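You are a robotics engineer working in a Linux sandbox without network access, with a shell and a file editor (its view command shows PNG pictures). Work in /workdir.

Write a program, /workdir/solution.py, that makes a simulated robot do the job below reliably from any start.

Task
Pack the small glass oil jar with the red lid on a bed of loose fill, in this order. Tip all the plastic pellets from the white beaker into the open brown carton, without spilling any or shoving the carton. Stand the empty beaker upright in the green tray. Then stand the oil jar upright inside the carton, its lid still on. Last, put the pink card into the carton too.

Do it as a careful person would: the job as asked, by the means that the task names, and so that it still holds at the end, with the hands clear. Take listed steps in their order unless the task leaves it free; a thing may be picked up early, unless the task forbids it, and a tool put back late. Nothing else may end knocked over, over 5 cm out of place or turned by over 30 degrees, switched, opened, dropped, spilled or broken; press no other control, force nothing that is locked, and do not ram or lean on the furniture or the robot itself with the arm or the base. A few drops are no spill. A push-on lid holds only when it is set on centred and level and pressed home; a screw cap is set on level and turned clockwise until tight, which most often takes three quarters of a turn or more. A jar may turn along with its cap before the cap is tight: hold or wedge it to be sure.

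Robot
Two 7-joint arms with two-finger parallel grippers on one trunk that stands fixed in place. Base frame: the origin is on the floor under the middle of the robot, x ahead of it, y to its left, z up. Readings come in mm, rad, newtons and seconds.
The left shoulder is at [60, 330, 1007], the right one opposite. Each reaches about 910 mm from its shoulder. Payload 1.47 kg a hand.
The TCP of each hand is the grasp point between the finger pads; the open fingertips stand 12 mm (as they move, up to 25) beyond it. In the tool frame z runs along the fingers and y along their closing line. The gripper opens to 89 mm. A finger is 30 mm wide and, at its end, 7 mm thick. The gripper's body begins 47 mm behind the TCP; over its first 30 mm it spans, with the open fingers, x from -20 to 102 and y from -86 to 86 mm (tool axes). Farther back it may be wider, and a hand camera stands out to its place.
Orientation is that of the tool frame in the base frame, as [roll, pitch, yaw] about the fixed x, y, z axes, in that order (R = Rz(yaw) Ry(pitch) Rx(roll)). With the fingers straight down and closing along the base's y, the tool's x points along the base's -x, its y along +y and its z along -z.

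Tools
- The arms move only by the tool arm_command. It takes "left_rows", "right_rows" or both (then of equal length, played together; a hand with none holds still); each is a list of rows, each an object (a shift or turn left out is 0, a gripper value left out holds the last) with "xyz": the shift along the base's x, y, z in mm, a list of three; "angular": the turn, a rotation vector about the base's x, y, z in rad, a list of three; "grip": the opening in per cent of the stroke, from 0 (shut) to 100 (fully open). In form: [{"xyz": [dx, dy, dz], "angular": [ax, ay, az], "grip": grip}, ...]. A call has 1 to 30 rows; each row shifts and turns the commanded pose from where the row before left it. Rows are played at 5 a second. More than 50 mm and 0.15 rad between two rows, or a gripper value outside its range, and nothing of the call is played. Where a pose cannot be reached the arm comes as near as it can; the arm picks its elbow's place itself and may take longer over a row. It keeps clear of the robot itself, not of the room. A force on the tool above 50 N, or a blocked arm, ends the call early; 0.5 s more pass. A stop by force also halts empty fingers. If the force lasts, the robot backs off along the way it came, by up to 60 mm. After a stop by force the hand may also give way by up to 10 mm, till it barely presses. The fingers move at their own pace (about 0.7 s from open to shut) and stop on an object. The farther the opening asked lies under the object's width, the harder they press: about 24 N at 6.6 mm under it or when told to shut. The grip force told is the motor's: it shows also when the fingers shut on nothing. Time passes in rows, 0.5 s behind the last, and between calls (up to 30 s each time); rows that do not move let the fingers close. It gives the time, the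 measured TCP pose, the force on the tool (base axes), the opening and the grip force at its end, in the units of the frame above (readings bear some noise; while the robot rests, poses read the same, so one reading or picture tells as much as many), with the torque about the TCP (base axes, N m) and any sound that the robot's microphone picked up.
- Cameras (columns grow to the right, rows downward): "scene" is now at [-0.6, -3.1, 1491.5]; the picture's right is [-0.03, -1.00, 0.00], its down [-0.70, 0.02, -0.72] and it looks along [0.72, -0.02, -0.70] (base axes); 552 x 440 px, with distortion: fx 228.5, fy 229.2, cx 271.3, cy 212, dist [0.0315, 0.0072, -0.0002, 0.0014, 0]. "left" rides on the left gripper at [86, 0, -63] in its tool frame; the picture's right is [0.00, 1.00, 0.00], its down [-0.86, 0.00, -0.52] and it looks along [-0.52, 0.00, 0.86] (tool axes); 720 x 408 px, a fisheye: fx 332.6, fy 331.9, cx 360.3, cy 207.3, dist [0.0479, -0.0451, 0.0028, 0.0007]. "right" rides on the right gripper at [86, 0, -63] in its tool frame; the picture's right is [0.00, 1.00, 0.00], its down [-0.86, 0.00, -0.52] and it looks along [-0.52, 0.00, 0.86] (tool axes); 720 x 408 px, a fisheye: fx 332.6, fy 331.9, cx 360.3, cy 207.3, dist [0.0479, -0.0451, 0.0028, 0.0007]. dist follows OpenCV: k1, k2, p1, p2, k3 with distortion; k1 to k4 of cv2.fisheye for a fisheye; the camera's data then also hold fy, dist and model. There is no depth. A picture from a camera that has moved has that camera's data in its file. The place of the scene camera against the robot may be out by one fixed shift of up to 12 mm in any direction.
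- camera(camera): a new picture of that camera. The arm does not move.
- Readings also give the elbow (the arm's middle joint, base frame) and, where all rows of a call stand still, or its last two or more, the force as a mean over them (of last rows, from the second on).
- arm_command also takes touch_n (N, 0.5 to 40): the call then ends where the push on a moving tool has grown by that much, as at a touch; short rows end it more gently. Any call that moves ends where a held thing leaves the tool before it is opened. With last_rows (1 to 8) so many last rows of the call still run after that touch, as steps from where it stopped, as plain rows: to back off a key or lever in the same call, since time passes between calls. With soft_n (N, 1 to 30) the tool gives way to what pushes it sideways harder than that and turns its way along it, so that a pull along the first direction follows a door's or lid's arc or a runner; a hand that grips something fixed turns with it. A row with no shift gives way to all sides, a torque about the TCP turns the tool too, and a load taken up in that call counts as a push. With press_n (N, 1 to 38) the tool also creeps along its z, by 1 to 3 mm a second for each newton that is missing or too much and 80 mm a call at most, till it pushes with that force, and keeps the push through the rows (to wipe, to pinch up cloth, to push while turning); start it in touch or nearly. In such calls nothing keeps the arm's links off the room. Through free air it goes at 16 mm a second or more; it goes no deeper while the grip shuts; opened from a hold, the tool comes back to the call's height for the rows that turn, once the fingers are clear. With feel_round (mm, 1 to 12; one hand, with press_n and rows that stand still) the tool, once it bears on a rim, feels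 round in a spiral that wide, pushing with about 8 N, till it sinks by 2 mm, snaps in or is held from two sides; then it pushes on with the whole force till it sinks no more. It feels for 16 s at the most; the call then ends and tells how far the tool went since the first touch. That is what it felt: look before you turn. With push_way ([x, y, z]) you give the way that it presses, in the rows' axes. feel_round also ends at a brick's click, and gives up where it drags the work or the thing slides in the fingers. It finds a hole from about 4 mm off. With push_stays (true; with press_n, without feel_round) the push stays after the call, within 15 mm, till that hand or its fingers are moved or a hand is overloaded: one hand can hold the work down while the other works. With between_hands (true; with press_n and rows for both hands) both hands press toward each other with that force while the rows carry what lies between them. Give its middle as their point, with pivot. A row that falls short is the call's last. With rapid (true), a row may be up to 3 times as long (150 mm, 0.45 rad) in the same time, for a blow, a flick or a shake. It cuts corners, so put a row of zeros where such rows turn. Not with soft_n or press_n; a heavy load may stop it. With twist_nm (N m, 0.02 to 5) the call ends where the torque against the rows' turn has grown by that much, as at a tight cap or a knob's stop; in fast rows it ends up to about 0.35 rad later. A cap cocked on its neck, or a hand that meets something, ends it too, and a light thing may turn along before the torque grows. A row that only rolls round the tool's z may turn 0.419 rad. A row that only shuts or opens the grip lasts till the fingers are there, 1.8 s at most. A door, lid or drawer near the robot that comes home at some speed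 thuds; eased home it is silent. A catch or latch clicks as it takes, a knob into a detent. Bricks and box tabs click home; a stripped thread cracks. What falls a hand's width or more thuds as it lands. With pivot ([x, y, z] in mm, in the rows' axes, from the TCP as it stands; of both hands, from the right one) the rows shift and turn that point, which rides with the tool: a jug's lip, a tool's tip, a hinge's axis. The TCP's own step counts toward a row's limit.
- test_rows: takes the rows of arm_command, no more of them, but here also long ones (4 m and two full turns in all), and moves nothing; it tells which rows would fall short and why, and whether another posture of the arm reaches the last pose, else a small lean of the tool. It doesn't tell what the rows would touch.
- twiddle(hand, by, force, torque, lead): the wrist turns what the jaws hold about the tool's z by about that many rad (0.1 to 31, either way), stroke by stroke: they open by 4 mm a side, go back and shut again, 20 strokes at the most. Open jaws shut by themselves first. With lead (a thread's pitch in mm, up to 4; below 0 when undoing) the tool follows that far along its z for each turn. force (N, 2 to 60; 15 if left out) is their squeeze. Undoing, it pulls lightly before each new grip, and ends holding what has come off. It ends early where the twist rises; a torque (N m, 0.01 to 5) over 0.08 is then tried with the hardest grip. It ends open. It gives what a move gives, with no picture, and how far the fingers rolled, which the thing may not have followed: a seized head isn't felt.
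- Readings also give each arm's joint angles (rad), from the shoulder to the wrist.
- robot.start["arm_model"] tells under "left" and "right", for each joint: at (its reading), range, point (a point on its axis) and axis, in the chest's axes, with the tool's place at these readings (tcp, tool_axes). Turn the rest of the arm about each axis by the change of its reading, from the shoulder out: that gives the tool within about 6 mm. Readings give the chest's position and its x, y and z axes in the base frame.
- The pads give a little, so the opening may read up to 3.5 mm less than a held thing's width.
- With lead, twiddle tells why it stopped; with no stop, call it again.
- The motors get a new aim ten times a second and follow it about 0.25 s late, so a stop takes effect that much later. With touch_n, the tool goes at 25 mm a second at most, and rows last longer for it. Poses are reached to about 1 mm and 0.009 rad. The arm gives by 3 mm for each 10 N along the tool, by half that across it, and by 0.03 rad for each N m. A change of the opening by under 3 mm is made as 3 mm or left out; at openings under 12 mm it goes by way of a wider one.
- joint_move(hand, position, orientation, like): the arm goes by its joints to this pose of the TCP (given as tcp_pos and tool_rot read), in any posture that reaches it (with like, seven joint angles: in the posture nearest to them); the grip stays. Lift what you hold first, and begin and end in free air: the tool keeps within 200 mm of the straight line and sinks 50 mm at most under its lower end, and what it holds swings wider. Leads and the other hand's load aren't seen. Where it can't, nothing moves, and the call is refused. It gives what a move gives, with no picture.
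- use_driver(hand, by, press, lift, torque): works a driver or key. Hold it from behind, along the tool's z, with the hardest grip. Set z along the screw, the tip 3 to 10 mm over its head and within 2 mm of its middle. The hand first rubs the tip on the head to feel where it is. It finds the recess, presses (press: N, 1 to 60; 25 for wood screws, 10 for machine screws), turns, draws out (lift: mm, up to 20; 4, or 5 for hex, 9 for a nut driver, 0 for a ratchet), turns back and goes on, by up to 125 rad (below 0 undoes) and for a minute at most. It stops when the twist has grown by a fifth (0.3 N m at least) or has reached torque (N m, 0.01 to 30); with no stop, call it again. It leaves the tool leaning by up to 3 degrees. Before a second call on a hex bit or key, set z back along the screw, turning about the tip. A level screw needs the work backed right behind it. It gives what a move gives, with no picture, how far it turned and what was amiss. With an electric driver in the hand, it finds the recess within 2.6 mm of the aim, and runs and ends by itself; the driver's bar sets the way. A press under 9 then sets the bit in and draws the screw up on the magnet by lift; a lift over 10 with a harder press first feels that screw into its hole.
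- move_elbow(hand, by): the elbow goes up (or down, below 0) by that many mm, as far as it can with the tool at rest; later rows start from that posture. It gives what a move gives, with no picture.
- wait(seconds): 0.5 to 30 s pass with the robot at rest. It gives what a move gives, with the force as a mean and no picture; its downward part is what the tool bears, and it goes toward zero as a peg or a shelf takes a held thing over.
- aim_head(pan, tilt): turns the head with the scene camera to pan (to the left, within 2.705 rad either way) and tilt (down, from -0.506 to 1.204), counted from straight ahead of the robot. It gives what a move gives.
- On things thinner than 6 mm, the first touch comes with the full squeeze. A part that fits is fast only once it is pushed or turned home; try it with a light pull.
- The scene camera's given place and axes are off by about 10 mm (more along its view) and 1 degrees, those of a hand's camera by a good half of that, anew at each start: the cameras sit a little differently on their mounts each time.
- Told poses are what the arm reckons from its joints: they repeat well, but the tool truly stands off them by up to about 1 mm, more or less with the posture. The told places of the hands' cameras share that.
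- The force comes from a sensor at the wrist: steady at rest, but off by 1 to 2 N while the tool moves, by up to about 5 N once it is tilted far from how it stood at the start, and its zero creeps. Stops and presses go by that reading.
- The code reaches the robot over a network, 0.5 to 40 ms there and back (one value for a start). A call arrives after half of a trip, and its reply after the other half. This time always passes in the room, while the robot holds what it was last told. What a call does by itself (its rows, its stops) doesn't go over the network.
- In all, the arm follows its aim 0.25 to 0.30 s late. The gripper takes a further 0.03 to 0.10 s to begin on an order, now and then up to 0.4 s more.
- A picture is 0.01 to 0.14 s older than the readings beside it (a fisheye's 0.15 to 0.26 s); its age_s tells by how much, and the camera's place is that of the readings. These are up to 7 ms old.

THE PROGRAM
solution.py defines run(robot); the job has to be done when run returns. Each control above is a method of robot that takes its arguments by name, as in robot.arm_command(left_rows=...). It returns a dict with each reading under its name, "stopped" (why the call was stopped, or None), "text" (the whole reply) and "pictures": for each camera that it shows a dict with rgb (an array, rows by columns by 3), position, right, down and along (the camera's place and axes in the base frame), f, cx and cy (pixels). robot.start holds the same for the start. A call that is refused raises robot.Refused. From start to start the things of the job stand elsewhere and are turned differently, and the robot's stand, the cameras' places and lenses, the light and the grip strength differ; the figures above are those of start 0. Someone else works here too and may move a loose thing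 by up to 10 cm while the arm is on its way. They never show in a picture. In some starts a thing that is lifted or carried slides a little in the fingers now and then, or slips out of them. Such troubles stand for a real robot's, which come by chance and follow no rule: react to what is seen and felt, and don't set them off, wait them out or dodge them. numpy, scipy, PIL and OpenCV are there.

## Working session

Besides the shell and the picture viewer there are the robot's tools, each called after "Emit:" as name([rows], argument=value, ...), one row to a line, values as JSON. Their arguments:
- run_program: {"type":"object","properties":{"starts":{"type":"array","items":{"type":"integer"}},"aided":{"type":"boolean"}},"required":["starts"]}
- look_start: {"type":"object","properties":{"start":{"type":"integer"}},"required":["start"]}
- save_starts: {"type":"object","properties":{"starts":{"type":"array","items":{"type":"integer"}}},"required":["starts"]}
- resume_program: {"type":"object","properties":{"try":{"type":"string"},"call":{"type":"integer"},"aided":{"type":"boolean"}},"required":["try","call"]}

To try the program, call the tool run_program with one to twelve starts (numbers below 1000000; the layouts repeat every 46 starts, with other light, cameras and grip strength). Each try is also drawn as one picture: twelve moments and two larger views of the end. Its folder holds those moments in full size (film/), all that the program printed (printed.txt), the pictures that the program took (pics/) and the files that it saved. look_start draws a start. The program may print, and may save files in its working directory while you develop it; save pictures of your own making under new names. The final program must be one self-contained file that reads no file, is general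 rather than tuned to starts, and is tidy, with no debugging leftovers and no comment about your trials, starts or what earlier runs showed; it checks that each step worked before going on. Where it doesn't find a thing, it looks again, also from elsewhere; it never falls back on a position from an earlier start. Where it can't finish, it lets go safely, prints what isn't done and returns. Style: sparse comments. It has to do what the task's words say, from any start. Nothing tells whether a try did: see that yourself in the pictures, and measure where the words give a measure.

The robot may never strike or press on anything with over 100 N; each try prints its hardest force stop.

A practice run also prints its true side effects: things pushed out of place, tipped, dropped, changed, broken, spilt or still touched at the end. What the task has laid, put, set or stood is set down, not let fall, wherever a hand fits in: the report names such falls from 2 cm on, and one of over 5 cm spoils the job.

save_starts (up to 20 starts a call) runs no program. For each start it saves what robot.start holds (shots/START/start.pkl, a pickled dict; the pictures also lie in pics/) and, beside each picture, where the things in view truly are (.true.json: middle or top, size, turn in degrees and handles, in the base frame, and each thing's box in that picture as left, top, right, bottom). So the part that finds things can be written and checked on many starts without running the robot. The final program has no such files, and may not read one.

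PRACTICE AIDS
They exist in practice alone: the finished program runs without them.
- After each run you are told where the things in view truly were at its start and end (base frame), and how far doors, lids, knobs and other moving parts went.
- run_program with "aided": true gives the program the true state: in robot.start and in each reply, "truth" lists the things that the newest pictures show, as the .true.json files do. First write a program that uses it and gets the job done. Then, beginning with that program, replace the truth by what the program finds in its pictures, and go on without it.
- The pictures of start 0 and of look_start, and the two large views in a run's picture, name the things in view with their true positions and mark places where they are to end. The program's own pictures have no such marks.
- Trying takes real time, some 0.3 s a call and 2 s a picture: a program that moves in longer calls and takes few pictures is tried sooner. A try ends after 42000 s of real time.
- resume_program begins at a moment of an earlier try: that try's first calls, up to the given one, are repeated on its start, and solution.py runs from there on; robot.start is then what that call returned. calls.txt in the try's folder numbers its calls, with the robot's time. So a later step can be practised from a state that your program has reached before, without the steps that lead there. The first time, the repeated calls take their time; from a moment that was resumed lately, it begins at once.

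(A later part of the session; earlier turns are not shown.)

```bash
cd /workdir/dev; cat src/a_head.py src/b_vision.py
```

```text
"""Pour the pellets into the carton, stand the beaker in the tray, pack the jar and the card."""
from dataclasses import dataclass, replace
from itertools import product

import cv2
import numpy as np
from scipy.ndimage import gaussian_filter1d
from scipy.optimize import least_squares
from scipy.spatial.transform import Rotation

# Sizes of the bench and the things, in mm.
BENCH_Z = 720.0
CARTON = np.array([280.0, 200.0, 120.0])
TRAY = np.array([240.0, 170.0, 35.0])
CARD = np.array([127.0, 76.0, 1.5])
FLOOR = 4.0
BEAKER_R, BEAKER_H, RIM_R = 44.0, 130.0, 43.2
JAR_R, JAR_H, LID_R, LID_H = 28.0, 133.0, 25.5, 8.0

# The edges of a finger that its hand's camera sees, in tool axes; y counts from the pad.
FINGER_EDGES = [((15.25, 7.3, -6), (15.25, 7.3, 8)), ((15.25, 6.6, 9.7), (15.25, 3.8, 9.7)),
                ((10, 0.36, 10.85), (-11, 0.36, 10.85)), ((-15.47, 0.36, 8.8), (-15.47, 0.36, -18)),
                ((7.61, 14.03, -24), (7.61, 14.03, -11))]

UP = np.array([0.0, 0.0, 1.0])
DEG = np.pi / 180


class Trouble(Exception):
    """A step did not go as planned."""


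def heading(yaw):
    yaw = np.asarray(yaw, float)
    return np.stack([np.cos(yaw), np.sin(yaw), 0 * yaw], -1)


def turn(vector):
    return Rotation.from_rotvec(vector).as_matrix()


def turn_between(first, second):
    return Rotation.from_matrix(second @ np.swapaxes(first, -1, -2)).as_rotvec()


def level(point, z):
    point = np.array(point, float)
    point[..., 2] = z
    return point


def norm(vector):
    return np.linalg.norm(vector, axis=-1)


def wrap(angle, period=2 * np.pi):
    return (angle + period / 2) % period - period / 2


@dataclass
class Place:
    """Where a thing stands: the middle of its foot and the heading of its long side."""
    pos: np.ndarray
    yaw: float = 0.0
    doubt: float = 0.0

    def local(self, points):
        return (points - self.pos) @ turn(UP * self.yaw)

    def world(self, points):
        return np.asarray(points, float) @ turn(UP * self.yaw).T + self.pos


# ---------------------------------------------------------------- seeing

class View:
    """One picture with its camera's geometry and white-balanced colours."""

    def __init__(self, picture, white=None):
        self.rgb = picture["rgb"]
        self.fisheye = picture["model"] == "fisheye"
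        self.dist = np.array(picture["dist"], float)
        self.K = np.array([[picture["f"], 0, picture["cx"]], [0, picture["fy"], picture["cy"]], [0, 0, 1]])
        self.told_pos = np.array(picture["position"], float)
        axes = np.stack([picture["right"], picture["down"], picture["along"]], 1)
        self.told_axes = Rotation.from_matrix(axes).as_matrix()
        self.mount(np.zeros(6))
        smooth = cv2.GaussianBlur(self.rgb.astype(np.float32), (0, 0), 0.9) + 3
        self.white = np.median(smooth[smooth.min(2) > 25], 0) if white is None else white
        log = np.log(smooth / self.white)
        self.red, self.blue = log[..., 0] - log[..., 1], log[..., 2] - log[..., 1]
        self.light = np.log((smooth / self.white).mean(2))

    def mount(self, error):
        """Apply the camera's mounting error: a shift and a turn in its own axes."""
        self.pos = self.told_pos + self.told_axes @ error[:3]
        self.axes = self.told_axes @ turn(error[3:])

    def pixels(self, points):
        x, y, z = np.moveaxis((points - self.pos) @ self.axes, -1, 0)
        k = self.dist
        if self.fisheye:
            off = np.hypot(x, y) + 1e-9
            angle = np.arctan2(off, z)
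            gain = angle * np.polyval([k[3], k[2], k[1], k[0], 1], angle ** 2) / off
            u, v, seen = x * gain, y * gain, angle < 1.03
        else:
            a, b = x / np.maximum(z, 1), y / np.maximum(z, 1)
            rr = a * a + b * b
            gain = np.polyval([k[4], k[1], k[0], 1], rr)
            u = a * gain + 2 * k[2] * a * b + k[3] * (rr + 2 * a * a)
            v = b * gain + 2 * k[3] * a * b + k[2] * (rr + 2 * b * b)
            seen = z > 1
        uv = np.stack([u * self.K[0, 0] + self.K[0, 2], v * self.K[1, 1] + self.K[1, 2]], -1)
        return np.where(seen[..., None], uv, -1e3)

    def normals(self, points, ways):
        """The picture's unit normals to lines that run these ways through these points."""
        along = self.pixels(points + 0.2 * ways) - self.pixels(points)
        return along[:, ::-1] * (-1, 1) / (norm(along)[:, None] + 1e-9)

    def on_plane(self, uv, z):
        undistort = cv2.fisheye.undistortPoints if self.fisheye else cv2.undistortPoints
        flat = undistort(np.asarray(uv, float).reshape(-1, 1, 2), self.K, self.dist).reshape(-1, 2)
        rays = np.c_[flat, np.ones(len(flat))] @ self.axes.T
        return self.pos + rays * (z - self.pos[2]) / np.minimum(rays[:, 2:], -0.02)

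    def read(self, image, uv):
        """Values of an image at pixel places; NaN outside it."""
        uv = uv.astype(np.float32)
        return cv2.remap(image.astype(np.float32), uv[..., 0], uv[..., 1], cv2.INTER_LINEAR,
                         borderMode=cv2.BORDER_CONSTANT, borderValue=np.nan)

    def sample(self, image, points):
        return self.read(image, self.pixels(points))

    def grain(self, point):
        """The size of a pixel at that point, in mm."""
        return norm(point - self.pos) / self.K[0, 0]

    def mask(self, colour):
        red, blue = self.red, self.blue
        if colour == "pink":
            found = (red > 0.2) & (red < 0.65) & (blue > 0.1) & (blue > 0.25 * red) & (blue < red + 0.02)
        elif colour == "green":
            found = (red < -0.3) & (blue < -0.12) & (blue > red)
        elif colour == "red":
            found = (red > 0.62) & (abs(blue) < 0.28)
        else:
            found = (red > 0.1) & (red < 0.55) & (blue < -0.16) & (blue > -0.3 - 1.2 * red)
        found = cv2.morphologyEx(found.astype(np.uint8), cv2.MORPH_OPEN, np.ones((3, 3)))
        return cv2.morphologyEx(found, cv2.MORPH_CLOSE, np.ones((3, 3)))


def calibrate(view, light, pos, rot, width):
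    """A hand camera's mounting error, from where it shows the open fingers; None if they don't show well."""
    runs = [np.linspace(*ends, 11) for ends in np.array(FINGER_EDGES) + (0, width / 2, 0)]
    edge = np.vstack([run * (1, side, 1) for side in (1, -1) for run in runs]) @ rot.T + pos
    way = np.vstack([np.gradient(run, axis=0) * (side, 1, side) for side in (1, -1) for run in runs]) @ rot.T
    view.mount(np.zeros(6))
    outward = view.normals(edge, way)
    ticks = np.arange(-15, 15.1, 1.25)
    shifts = np.stack(np.meshgrid(ticks, ticks, 2 * ticks), -1).reshape(-1, 3)
    uv = view.pixels(edge - (shifts @ view.axes.T)[:, None])
    rise = view.read(light, uv + 2.5 * outward) - view.read(light, uv - 2.5 * outward)
    usual = np.array([5, 5, 10, 0.008, 0.008, 0.008])
    best, most = None, 0.55
    for shift in shifts[np.argsort(-np.tanh(np.nan_to_num(rise) / 0.3).mean(1))[:6]]:
        error = np.r_[shift, 0, 0, 0]
        for span in (5, 3, 2):
            view.mount(error)
            lines = view.pixels(edge)[:, None] + outward[:, None] * np.arange(-span, span + 0.01, 0.1)[:, None]
            outer, inner = (np.exp(view.read(light, lines + side * outward[:, None])) for side in (1, -1))
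            rise = gaussian_filter1d(np.nan_to_num(outer - inner), 5, axis=1, mode="nearest")
            peak = rise.argmax(1)
            good = (rise.max(1) > 0.04) & (peak % (rise.shape[1] - 1) > 0)
            seen = lines[np.arange(len(peak)), peak]

            def misfit(u):
                view.mount(u)
                return np.r_[((view.pixels(edge) - seen) * outward).sum(1)[good], u / usual]

            fit = least_squares(misfit, error, x_scale=usual, loss="cauchy", f_scale=0.7, max_nfev=15)
            error = fit.x
        agreeing = np.exp(-fit.fun[:-6] ** 2).sum() / len(edge)
        if agreeing > most:
            best, most = error, agreeing
    return best


def grid(place, xs, ys):
    x, y = np.meshgrid(xs, ys, indexing="ij")
    return place.world(np.stack([x, y, 0 * x], -1))


def slab(length, width, z, cut=0.0):
    """The corners of a level rectangle, cut off by so much."""
    corners = [(length / 2 - a, width / 2 - b) for a, b in ((cut, 0), (0, cut))][:1 + (cut > 0)]
    return np.array([(i * x, j * y, z) for x, y in corners for i in (-1, 1) for j in (-1, 1)])


def circle(radius, count, z=0.0):
    return heading(np.arange(count) * 2 * np.pi / count) * radius + UP * z


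SOLIDS = {
    "carton": ("brown", np.vstack([slab(*CARTON[:2], 0), slab(*CARTON)])),
    "tray": ("green", np.vstack([slab(*(TRAY[:2] - 8), 0, 6), slab(*TRAY, 6)])),
    "card": ("pink", slab(*CARD)),
    "jar": ("red", np.vstack([circle(LID_R, 16, JAR_H - LID_H), circle(LID_R, 16, JAR_H)])),
}


def outline(view, points, z):
    """The outline that these points show to the camera, cast on a level plane."""
    cast = view.pos + (points - view.pos) * ((z - view.pos[2]) / (points[:, 2:] - view.pos[2]))
    return cast[cv2.convexHull(cast[:, :2].astype(np.float32), returnPoints=False).ravel(), :2]


def outside(polygon, points):
    edges = np.roll(polygon, -1, 0) - polygon
    normals = edges[:, ::-1] * (1, -1) / norm(edges)[:, None]
    return (points @ normals.T - (polygon * normals).sum(1)).max(1)


def find_solid(view, name, allowed, foot=BENCH_Z, least=0.6):
    """Fit a thing's outline to the patches of its colour; None unless enough of the outline shows."""
    colour, shape = SOLIDS[name]
    z = foot + shape[:, 2].mean()
    contours, _ = cv2.findContours(view.mask(colour), cv2.RETR_EXTERNAL, cv2.CHAIN_APPROX_NONE)
    best, best_share = None, least
    for contour in sorted(contours, key=len, reverse=True)[:12]:
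        edge = view.on_plane(contour[::1 + len(contour) // 400, 0], z)
        middle = level(edge.mean(0), foot)
        if len(edge) < 15 or not allowed(middle):
            continue
        expected = cv2.contourArea(outline(view, shape + middle, z).astype(np.float32))
        if not 0.35 < cv2.contourArea(edge[:, :2].astype(np.float32)) / expected < 1.5:
            continue
        grain = view.grain(edge) * np.sqrt(norm(edge - view.pos) / (view.pos[2] - z))

        def misfit(u):
            off = outside(outline(view, Place(level(u, foot), u[2]).world(shape), z), edge[:, :2]) / grain + 0.5
            return np.where(off > 0, off / np.sqrt(1 + abs(off) / 4), off / np.sqrt(1 + off ** 2 / 3))

        yaws = [0.0] if name == "jar" else np.arange(6) * 30 * DEG
        fits = [least_squares(misfit, level(middle, yaw), x_scale=(1, 1, 0.01), max_nfev=40) for yaw in yaws]
        u = min(fits, key=lambda fit: fit.cost).x
        place = Place(level(u, foot), wrap(u[2], np.pi))
        polygon = outline(view, place.world(shape), z)
        closed = np.vstack([polygon, polygon[:1]])
        run = np.r_[0, np.cumsum(norm(np.diff(closed, axis=0)))]
        marks = np.stack([np.interp(np.linspace(0, run[-1], 100), run, c) for c in closed.T], 1)
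        gaps = norm(marks[:, None] - edge[None, :, :2])
        share = np.mean((gaps < 2 * grain + 0.015 * np.ptp(shape[:, 0])).any(1))
        if share > best_share and allowed(place.pos):
            best, best_share = place, share
    return best


def find_rim(view, middle, span, allowed):
    """Search a level square about that point for the beaker's bright rim."""
    grain = view.grain(middle)
    step = max(1.0, 0.6 * grain)
    gap = max(4.0, 2.4 * grain)
    pad = int((RIM_R + gap) / step) + 2
    count = int(span / step)
    ticks = np.arange(-count - pad, count + pad + 1) * step
    points = grid(Place(middle), ticks, ticks)
    light = view.sample(view.light, points)

    def shifted(offset):
        i, j = np.rint(offset[:2] / step).astype(int) + pad
        return light[i:i + 2 * count + 1, j:j + 2 * count + 1]

    score = 0
    for way in circle(1, 40):
        ridge = shifted(way * RIM_R) - np.maximum(shifted(way * (RIM_R - gap)), shifted(way * (RIM_R + gap)))
        score = score + np.nan_to_num(np.clip(ridge, -0.06, 0.1)) / 40
    points = points[pad:-pad, pad:-pad]
    score = np.where(allowed(points), score, -1)
    return points.reshape(-1, 3)[score.argmax()], score.max()


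def fit_rim(view, middle, reach=5.0):
    """Refine the middle of a level rim in all three directions; None if too little of it shows."""
    ways, height = circle(1, 90), middle[2]
    for span in (reach, 2.5, 2.0):
        ring = middle + RIM_R * ways
        uv = view.pixels(ring)
        normal = view.normals(ring, np.cross(UP, ways))
        scale = max(1.0, 1.0 / view.grain(middle))
        ticks = np.arange(-(span + 4) * scale, (span + 4) * scale + 0.01, 0.5)
        lines = view.read(view.light, uv[:, None] + normal[:, None] * ticks[:, None])
        lines = gaussian_filter1d(lines, scale, axis=1)
        gap = int(6 * scale)
        ridge = np.nan_to_num(lines[:, gap:-gap] - np.maximum(lines[:, :-2 * gap], lines[:, 2 * gap:]), nan=-1)
        good = ridge.max(1) > 0.03
        if good.mean() < 0.45:
            return None
        seen = (uv + normal * ticks[gap + ridge.argmax(1), None])[good]

        def misfit(u):
            off = ((view.pixels(u + RIM_R * ways[good]) - seen) * normal[good]).sum(1) / scale
            return np.r_[off, (u[2] - height) / 0.7]

        fit = least_squares(misfit, middle, loss="cauchy", f_scale=0.6, max_nfev=25)
        middle = fit.x
    return middle if np.sum(abs(fit.fun) < 1) > 0.5 * len(ways) else None


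def find_edge(view, line, along, across, tilts):
    """The straight fall from the bench's bright top to its side, near a line with the top on its left."""
    best = (-1.0, line)
    tint = cv2.GaussianBlur(np.hypot(view.red, view.blue), (0, 0), 1.0)
    gap = max(1, int(round(1.5 * view.grain(line.pos) / (across[1] - across[0]))))
    for tilt in tilts:
        trial = Place(line.pos, line.yaw + tilt)
        light, plain = (view.sample(image, grid(trial, along, across)) for image in (view.light, tint))
        rise = np.where(plain[:, 2 * gap:] < 0.18, light[:, 2 * gap:] - light[:, :-2 * gap], 0)
        score = np.tanh(np.nan_to_num(rise) / 0.3).mean(0) * np.sqrt(np.nan_to_num(np.exp(light)).mean(0)[2 * gap:])
        if score.max() > best[0]:
            best = (score.max(), Place(trial.world([0, across[gap + score.argmax()], 0]), trial.yaw))
    return best


def find_bench(view):
    """The bench's near corner; its x runs along the front edge and its y along the pillar's side."""
    ahead = Place(np.array([500.0, -150.0, BENCH_Z]), -45 * DEG)
    front_score, front = find_edge(view, ahead, np.arange(-250, 450, 6), np.arange(-200, 200, 2),
                                   np.arange(-15, 15.1, 0.5) * DEG)
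    side = Place(front.world([-320, 0, 0]), front.yaw - np.pi / 2)
    side_score, side = find_edge(view, side, np.arange(-300, -10, 4), np.arange(-200, 200, 2), [0])
    return Place(side.pos, front.yaw) if min(front_score, side_score) > 0.15 else None
```

```bash
cd /workdir/dev; cat src/c_plan.py src/d_body.py
```

```text
# ---------------------------------------------------------------- planning

@dataclass
class Key:
    """A pose of the tool on a path, and what may come close on the way to it."""
    pos: np.ndarray
    rot: np.ndarray
    width: float = 89.0
    load: np.ndarray = None
    skip: tuple = ()
    touching: bool = False
    step: float = 20.0


@dataclass
class Route:
    keys: list
    cost: float = 0.0


def tool(yaw, pitch, roll=0.0):
    """A tool heading so, pitched down so; at roll 0 the camera is on top and the jaws close level."""
    flat = np.array([[0.0, 0, 1], [0, -1, 0], [1, 0, 0]])
    return turn(UP * yaw) @ turn([0, pitch, 0]) @ flat @ turn(UP * roll)


def tip_length(width):
    """How far the fingertips stand beyond the TCP at this opening."""
    return np.sqrt(55 ** 2 - (width / 2 - 8.6) ** 2) - 30


def hand_balls(width, touching):
    """Balls (x, y, z, radius) that cover the hand, in its own axes."""
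    half, tip = width / 2, tip_length(width)
    pairs = [(0, half + 12, tip - 41, 16), (0, half + 26, tip - 61, 16), (0, half / 2 + 30, -74, 19),
             (0, 19, -73, 25), (0, 14, -102, 40)]
    if not touching:
        pairs += [(x, half + 4, tip - back, 7) for x in (-8, 8) for back in (6, 20)]
    singles = [(84, 0, -68, 23), (70, 0, -100, 14), (56, 0, -128, 14), (0, 0, -137, 45), (0, 0, -177, 44),
               (0, 0, -217, 46), (0, 0, -257, 48)]
    return np.array([(x, side * y, z, r) for x, y, z, r in pairs for side in (-1, 1)] + singles, float)


def box(place, size, hollow=False):
    """The distance from an upright box that stands at this place, or from its walls alone."""
    def distance(points):
        local = place.local(points)
        over = abs(local[..., :2]) - np.asarray(size[:2]) / 2
        flat = norm(np.maximum(over, 0)) + np.minimum(over.max(-1), 0)
        return prism(abs(flat + 3) - 3 if hollow else flat, local[..., 2] - size[2])
    return distance


def post(foot, radius, height):
    return lambda points: prism(norm(points[..., :2] - foot[:2]) - radius, points[..., 2] - foot[2] - height)


def cloud(balls):
    return lambda points: np.min([norm(points - ball[:3]) - ball[3] for ball in balls], 0)


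def prism(flat, above):
    return np.hypot(np.maximum(flat, 0), np.maximum(above, 0)) + np.minimum(np.maximum(flat, above), 0)


class Arm:
    """The kinematics of one arm, worked for many postures at once."""

    def __init__(self, start, hand):
        model = start["arm_model"][hand]
        chest, origin = np.array(start["chest axes"]).T, np.array(start["chest position"])
        self.at = np.array(model["at"])
        self.low, self.high = np.array(model["range"]).T
        self.points = np.array(model["point"]) @ chest.T + origin
        self.axes = np.array(model["axis"]) @ chest.T
        self.axes /= norm(self.axes)[:, None]
        self.cross = np.cross(np.eye(3), self.axes[:, None])
        self.tcp = chest @ model["tcp"] + origin
        self.rot = Rotation.from_matrix(chest @ np.array(model["tool_axes"]).T).as_matrix()
        self.outward = np.sign((self.points[4] - self.points[3]) @ self.axes[4])

    def links(self, q):
        rot, shift = np.tile(np.eye(3), (len(q), 1, 1)), np.zeros((len(q), 3))
        points, axes = [], []
        for point, axis, cross, angle in zip(self.points, self.axes, self.cross, (q - self.at).T[..., None, None]):
            points.append(rot @ point + shift)
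            axes.append(rot @ axis)
            rot = rot @ (np.eye(3) + np.sin(angle) * cross + (1 - np.cos(angle)) * (cross @ cross))
            shift = points[-1] - rot @ point
        return rot @ self.tcp + shift, rot @ self.rot, np.stack(points, 1), np.stack(axes, 1)

    def solve(self, q, pos, rot, rounds):
        """Go to the poses by the least joint motion, as the arm does; also tells which were reached."""
        for left in range(rounds, -1, -1):
            now_pos, now_rot, points, axes = self.links(q)
            error = np.c_[(pos - now_pos) / 300, turn_between(now_rot, rot)]
            if not left:
                return q, norm(error) < 0.004
            rates = np.concatenate([np.cross(axes, now_pos[:, None] - points) / 300, axes], 2)
            damping = (1e-4 + 0.02 * norm(error) ** 2)[:, None, None] * np.eye(6)
            step = (rates @ np.linalg.solve(rates.swapaxes(1, 2) @ rates + damping, error[..., None]))[..., 0]
            q = np.clip(q + step / np.maximum(1, norm(step) / 0.8)[:, None], self.low, self.high)

    def balls(self, q, key):
        pos, rot, points, axes = self.links(q)
        own = hand_balls(key.width, key.touching)
        own = own if key.load is None else np.vstack([own, key.load])
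        wrist, back, side = points[:, 5], -self.outward * axes[:, 4], axes[:, 5]
        arm = [(wrist - 12 * side, 52), (wrist + 55 * side, 48), (wrist + 55 * side + 70 * back, 45), (points[:, 3], 105)]
        arm += [(wrist + length * back, 55) for length in (140, 210, 280)]
        centres = np.concatenate([pos[:, None] + own[:, :3] @ rot.swapaxes(1, 2), np.stack([c for c, _ in arm], 1)], 1)
        return centres, np.r_[own[:, 3], [radius for _, radius in arm]]

    def clearance(self, q, key, room):
        centres, radii = self.balls(q, key)
        return np.min([(distance(centres) - radii).min(1) for name, distance in room.items() if name not in key.skip], 0)

    def elbow_rise(self, q):
        """The cosine of the elbow's swivel from its highest place; the arm keeps it above zero."""
        points = self.links(q)[2]
        reach = points[:, 5] - points[:, 1]
        normal, flat = np.cross(reach, points[:, 3] - points[:, 1]), np.cross(reach, UP)
        return (normal * flat).sum(1) / (norm(normal) * norm(flat) + 1e-9)

    def strain(self, q, key, room):
        """How near postures come to the joints' limits, a stretched or sunken elbow and the room; 1 is too near."""
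        margin = np.minimum(np.minimum(q - self.low, self.high - q).min(1), q[:, 5] + 0.05)
        elbow = np.maximum((0.9 - q[:, 3]) / 0.38, (0.6 - self.elbow_rise(q)) / 0.45)
        return np.stack([(0.5 - margin) / 0.33, elbow, (28 - self.clearance(q, key, room)) / 26], 1)

    def trace(self, q, routes, room):
        """Follow each posture's route; gives the end postures and the costs, infinite where it fails."""
        q, worst, alive = q.copy(), np.zeros((len(q), 4)), np.ones(len(q), bool)
        costs = np.array([route.cost for route in routes], float)
        for index, key in enumerate(routes[0].keys):
            pos, rot, _, _ = self.links(q)
            shift = np.array([route.keys[index].pos for route in routes]) - pos
            spin = turn_between(rot, np.array([route.keys[index].rot for route in routes]))
            count = np.ceil(np.maximum(norm(shift) / 30, norm(spin) / 0.15) + 1e-6)
            for step in range(1, int(count.max()) + 1):
                now = alive & (count >= step)
                if now.any():
                    part = (step / count[now])[:, None]
                    new, reached = self.solve(q[now], pos[now] + shift[now] * part, turn(spin[now] * part) @ rot[now], 2)
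                    rush = (abs(new - q[now]).max(1) - 0.2) / 0.25
                    worst[now] = np.maximum(worst[now], np.c_[self.strain(new, key, room), rush])
                    costs[now] += 0.03 * norm(new - q[now])
                    q[now] = new
                    alive[now] = reached & (worst[now].max(1) < 1)
        return q, np.where(alive, worst ** 2 @ (1, 1, 3, 1) + costs, np.inf)

    def plan(self, stages, room, now, free, rng):
        """Choose one route of each stage, and if free, maybe a new posture to begin in; None if there is no way."""
        beam = [(0.0, None, now, [route]) for route in stages[0]]
        if free and beam:
            routes = stages[0] * int(np.clip(1500 // len(beam), 8, 100))
            seeds = rng.uniform((-2.2, -1.5, -2.4, 0.8, -2.6, 0.2, -2.6), (2.6, 1.5, 2.4, 2.7, 2.6, 2.4, 2.6),
                                (len(routes), 7))
            seeds[:len(beam)] = now
            starts, reached = self.solve(seeds, np.array([route.keys[0].pos for route in routes]),
                                         np.array([route.keys[0].rot for route in routes]), 16)
            beam += [(0.15 + 0.06 * norm(q - now), q, q, [route]) for q, route, ok in zip(starts, routes, reached) if ok]
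        for index, stage in enumerate(stages):
            if index:
                beam = [(cost, start, q, done + [route]) for cost, start, q, done in beam for route in stage]
            if not beam:
                return None
            ends, costs = self.trace(np.array([b[2] for b in beam]), [b[3][-1] for b in beam], room)
            ranked = sorted(((b[0] + cost, b[1], q, b[3]) for b, q, cost in zip(beam, ends, costs) if cost < np.inf),
                            key=lambda b: b[0])
            beam = []
            for entry in ranked:
                if len(beam) < 36 and all(norm(entry[2] - kept[2]) > 0.4 for kept in beam):
                    beam.append(entry)
        return beam[0] if beam else None

    def swing(self, start, goal, key, room, rng):
        """Postures to pass, joint by joint, from one posture to another through free air; none if there is no way."""
        part = np.linspace(0, 1, 24)[:, None]
        least = min(25, self.clearance(np.array([start, goal]), key, room).min() - 3)
        for spread in (0.0, 0.3, 0.6, 1.0, 1.4):
            noise = rng.normal(0, spread, (250 if spread else 1, 1, 7)) + rng.normal(0, spread / 3, (250 if spread else 1, 2, 7))
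            vias = np.clip(start + (goal - start) * [[0.3], [0.7]] + noise, self.low + 0.3, self.high - 0.3)
            vias[..., 5] = np.maximum(vias[..., 5], 0.3)
            if not spread:
                vias = (start + (goal - start) * [[0.3], [0.7]])[None]
            ends = np.concatenate([np.tile(start, (len(vias), 1, 1)), vias, np.tile(goal, (len(vias), 1, 1))], 1)
            paths = (ends[:, :-1, None] + np.diff(ends, axis=1)[:, :, None] * part).reshape(len(vias), -1, 7)
            gaps = self.clearance(paths.reshape(-1, 7), key, room).reshape(len(vias), -1)
            rises = self.elbow_rise(paths.reshape(-1, 7)).reshape(len(vias), -1)
            fit = (gaps.min(1) > least) & (rises.min(1) > min(0.25, rises[0, 0] - 0.05, rises[0, -1] - 0.05))
            lengths = np.where(fit, norm(np.diff(ends, axis=1)).sum(1), np.inf)
            if lengths.min() < np.inf:
                best = lengths.argmin()
                return [goal] if not spread else list(ends[best, 1:])
        return []


# ---------------------------------------------------------------- moving and looking

OTHER = {"left": "right", "right": "left"}
SIDE = {"left": 1, "right": -1}
CAMERA = np.array([86.0, 0.0, -63.0])
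LOOKOUTS = [(320, 380, 1210), (430, 220, 1230), (470, 400, 1130), (300, 150, 1290)]


class Body:
    """The robot's arms and cameras, and what is known of the room."""

    def __init__(self, robot):
        self.robot = robot
        self.state = dict(robot.start)
        self.rng = np.random.default_rng(1)
        self.arms = {hand: Arm(robot.start, hand) for hand in OTHER}
        self.aims = {hand: self.pose(hand) for hand in OTHER}
        self.white = {hand: View(robot.start["pictures"][hand]).white for hand in OTHER}
        self.mounts = {hand: np.zeros(6) for hand in OTHER}
        self.finger_shots = {hand: [] for hand in OTHER}
        self.held = dict.fromkeys(OTHER)
        self.exits = {hand: [] for hand in OTHER}
        self.bench = None
        self.things = {}

    def call(self, control, **arguments):
        try:
            reply = getattr(self.robot, control)(**arguments)
        except self.robot.Refused as refusal:
            raise Trouble(f"{control} was refused: {refusal}")
        self.state.update(reply)
        return reply

    def pose(self, hand):
        rot = Rotation.from_euler("xyz", self.state[hand + "_tool_rot"]).as_matrix()
        return np.array(self.state[hand + "_tcp_pos"]), rot

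    def posture(self, hand):
        return np.array(self.state[hand + "_joint angles"])

    def width(self, hand):
        return self.state[hand + "_gripper_width"]

    def room(self, hand):
        """Everything that this arm must keep off, by name."""
        bench = self.bench
        room = {
            "bench": box(Place(level(bench.world([1500, 600, 0]), 0), bench.yaw), (3000, 1200, BENCH_Z)),
            "pillar": box(Place(level(bench.world([-320, 850, 0]), 0), bench.yaw), (600, 600, 3000)),
            "plug": box(Place(bench.world([-5, 618, 0]), bench.yaw), (44, 46, 165)),
            "basket": box(Place(bench.world([795, 447, 0]), bench.yaw + 9 * DEG), (400, 320, 105)),
            "plate": box(Place(np.zeros(3)), (330, 960, 742)),
            "mast": post(np.array([-40.0, 0, 0]), 70, 1600),
            "shoulder": post(level(self.arms[hand].points[0], 0), 62, 1010),
        }
        other = OTHER[hand]
        centres, radii = self.arms[other].balls(self.posture(other)[None], Key(*self.pose(other)))
        room["other arm"] = cloud(np.c_[centres[0], radii + 25][radii >= 23])
        for name, place in self.things.items():
            if name == "carton" or name == "tray":
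                room[name] = box(place, CARTON if name == "carton" else TRAY, hollow=True)
            elif name != "card" and name not in self.held.values():
                room[name] = post(place.pos, *((BEAKER_R, BEAKER_H) if name == "beaker" else (JAR_R, JAR_H)))
        return room

    def plan(self, hand, stages, free=True):
        return self.arms[hand].plan(stages, self.room(hand), self.posture(hand), free, self.rng)

    def begin(self, hand, stages, free=True):
        """Plan the stages, go to where the first begins and give the keys of its route."""
        for _ in range(4):
            best = self.plan(hand, stages, free)
            if not best:
                continue
            _, posture, _, routes = best
            keys = routes[0].keys
            if posture is None:
                self.move(hand, keys[:1])
                return keys
            if self.transfer(hand, posture, keys[0]):
                return keys
        raise Trouble(f"the {hand} arm finds no clear way")

    def transfer(self, hand, goal, key):
        """Swing the arm into another posture through free air, in short hops; gives whether it got there."""
        arm = self.arms[hand]
        key = Key(key.pos, key.rot, max(key.width, self.width(hand)), key.load)
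        stops = arm.swing(self.posture(hand), goal, key, self.room(hand), self.rng)
        for stop in stops:
            start = self.posture(hand)
            for count in range(1 + int(norm(stop - start) / 1.2), 12):
                postures = np.linspace(start, stop, 8 * count + 1)
                pos, rot, _, _ = arm.links(postures)
                chords = np.stack([np.interp(np.arange(len(pos)), np.arange(0, len(pos), 8), c[::8]) for c in pos.T], 1)
                if norm(pos - chords).max() < 50 and (chords - pos)[:, 2].max() < 20:
                    break
            for index in range(8, len(pos), 8):
                try:
                    reply = self.call("joint_move", hand=hand, position=pos[index].tolist(), like=postures[index].tolist(),
                                      orientation=Rotation.from_matrix(rot[index]).as_euler("xyz").tolist())
                except Trouble:
                    print("   JM refused", hand, self.posture(hand).round(2).tolist(), postures[index].round(2).tolist())
                    return False
                self.aims[hand] = self.pose(hand) if reply["stopped"] else (pos[index], rot[index])
                if reply["stopped"]:
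                    raise Trouble(reply["stopped"])
                if abs(self.posture(hand) - postures[index]).max() > 0.5:
                    return False
        return bool(stops)

    def move(self, hand, keys, step=32.0, swivel=0.12, **options):
        """Go straight from key to key. Gives whether a touch that was asked for ended the move."""
        pos, rot = self.aims[hand]
        steps = []
        for key in keys:
            change = np.r_[key.pos - pos, turn_between(rot, key.rot)]
            count = int(np.ceil(max(norm(change[:3]) / step, norm(change[3:]) / swivel, 1)))
            steps += [change / count] * count
            pos, rot = key.pos, key.rot
        if step > 12:
            steps = [steps[0] / 3, steps[0] * 2 / 3] + steps[1:]
            steps = steps[:-1] + [steps[-1] * 2 / 3, steps[-1] / 3]
        rows = [{"xyz": change[:3].tolist(), "angular": change[3:].tolist()} for change in steps]
        for first in range(0, len(rows), 30):
            stopped = self.call("arm_command", **{hand + "_rows": rows[first:first + 30]}, **options)["stopped"]
            if stopped:
                self.aims[hand] = self.pose(hand)
                if "touch_n" in options and "as much as was asked" in stopped:
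                    return True
                raise Trouble(stopped)
        now_pos, now_rot = self.pose(hand)
        astray = norm(now_pos - pos) > 6 or norm(turn_between(now_rot, rot)) > 0.06
        self.aims[hand] = (now_pos, now_rot) if astray or "press_n" in options else (pos, rot)
        if astray and "press_n" not in options:
            raise Trouble(f"the {hand} hand fell short")
        return False

    def shift(self, hand, by, **options):
        pos, rot = self.aims[hand]
        return self.move(hand, [Key(pos + by, rot)], **options)

    def grip(self, hand, width):
        """Drive the jaws toward this opening and give the opening that results."""
        self.call("arm_command", **{hand + "_rows": [{"grip": min(100.0, width / 0.888)}, {}]})
        return self.width(hand)

    def leave(self, hand):
        """Take the way out that was noted on the way in."""
        while self.exits[hand]:
            key = self.exits[hand].pop()
            self.move(hand, [key], step=key.step, swivel=min(0.12, key.step / 100))

    def develop(self, hand, picture):
        view = View(picture, self.white[hand])
        shots = self.finger_shots[hand]
        if self.width(hand) > 88 and len(shots) < 5 and not self.exits[hand]:
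            shots.append(view.light)
            error = calibrate(view, np.mean(shots, 0), *self.pose(hand), self.width(hand))
            self.mounts[hand] = self.mounts[hand] if error is None else error
        view.mount(self.mounts[hand])
        return view

    def look(self, hand):
        self.call("wait", seconds=0.5)
        return self.develop(hand, self.call("camera", camera=hand)["pictures"][hand])

    def find(self, view, name):
        """Where the picture shows a thing, on the bench and not far from where it last was; else None."""
        last = self.things.get(name)
        middle, span = (last.pos, 160) if last else (self.bench.world([450, 300, 0]), 600)

        def allowed(points):
            x, y, _ = np.moveaxis(self.bench.local(points), -1, 0)
            return (x > -20) & (x < 1100) & (y > -40) & (y < 750) & (norm((points - middle)[..., :2]) < span)

        if name != "beaker":
            return find_solid(view, name, allowed, middle[2])
        rim, score = find_rim(view, middle + UP * BEAKER_H, min(span, 450), allowed)
        rim = fit_rim(view, rim) if score > 0.015 else None
        return None if rim is None else Place(level(rim, middle[2]))

    def notice(self, view, names=("carton", "tray", "beaker", "jar", "card")):
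        """Update the places of the things that a picture shows, and give their names."""
        seen = []
        for name in names:
            place = None if name in self.held.values() else self.find(view, name)
            if place:
                place.doubt = 1.5 + 0.012 * norm(place.pos - view.pos) ** 2 / max(view.pos[2] - place.pos[2], 50)
                last = self.things.get(name, place)
                change = norm(place.pos - last.pos) + 100 * abs(wrap(place.yaw - last.yaw, np.pi))
                if place.doubt < 1.3 * last.doubt or change > 2 * place.doubt:
                    self.things[name] = place
                seen.append(name)
        return seen

    def see(self, name, hand):
        """A thing's place, confirmed by a new picture from this hand."""
        if name not in self.notice(self.look(hand)):
            raise Trouble(f"the {name} is not where it was")
        return self.things[name]

    def headings(self, hand, point, reach, step):
        """Headings to both sides of the one that leads from this hand's shoulder to the point."""
        way = point - self.arms[hand].points[0]
        return np.arctan2(way[1], way[0]) + np.arange(-reach, reach + 1, step) * DEG

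    def look_down(self, hand, point, height):
        """Take a picture from straight above a point; gives it and the names of the things it shows."""
        routes = []
        for yaw in self.headings(hand, point, 90, 30):
            for roll, pitch in ((0, 52), (np.pi, 122)):
                rot = tool(yaw, pitch * DEG, roll)
                routes.append(Route([Key(point + UP * height - rot @ CAMERA, rot)]))
        self.begin(hand, [routes])
        view = self.look(hand)
        return view, self.notice(view)

    def stand_by(self, hand, target, lookout=0):
        """Hold a hand high on its own side, with its camera facing the target."""
        routes = []
        for back in (0, 60, 120):
            eye = np.array(LOOKOUTS[lookout]) * (1, SIDE[hand], 1) + np.array([-0.5, 0.5 * SIDE[hand], 0.7]) * back
            sight = target - eye
            pitch = np.arctan2(-sight[2], norm(sight[:2])) + 35 * DEG
            rot = tool(np.arctan2(sight[1], sight[0]), pitch, np.pi)
            routes.append(Route([Key(eye - rot @ CAMERA, rot)], back / 200))
        self.begin(hand, [routes])

    def search(self, name, hands):
        """A thing's present place, seen by these hands from where they are or else from other lookouts."""
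        if any(name in self.notice(self.look(hand)) for hand in hands):
            return self.things[name]
        last = self.things.get(name)
        for lookout in (1, 2, 3, 0):
            for hand in hands:
                target = last.pos if last else self.bench.world([400 - 200 * SIDE[hand], 250 + 150 * SIDE[hand], 0])
                try:
                    self.stand_by(hand, target, lookout)
                except Trouble:
                    continue
                view = self.look(hand)
                self.things.pop(name, None)
                found = name in self.notice(view)
                if last:
                    self.things.setdefault(name, last)
                self.stand_by(hand, target)
                if found:
                    return self.things[name]
        raise Trouble(f"the {name} is nowhere to be seen")
```

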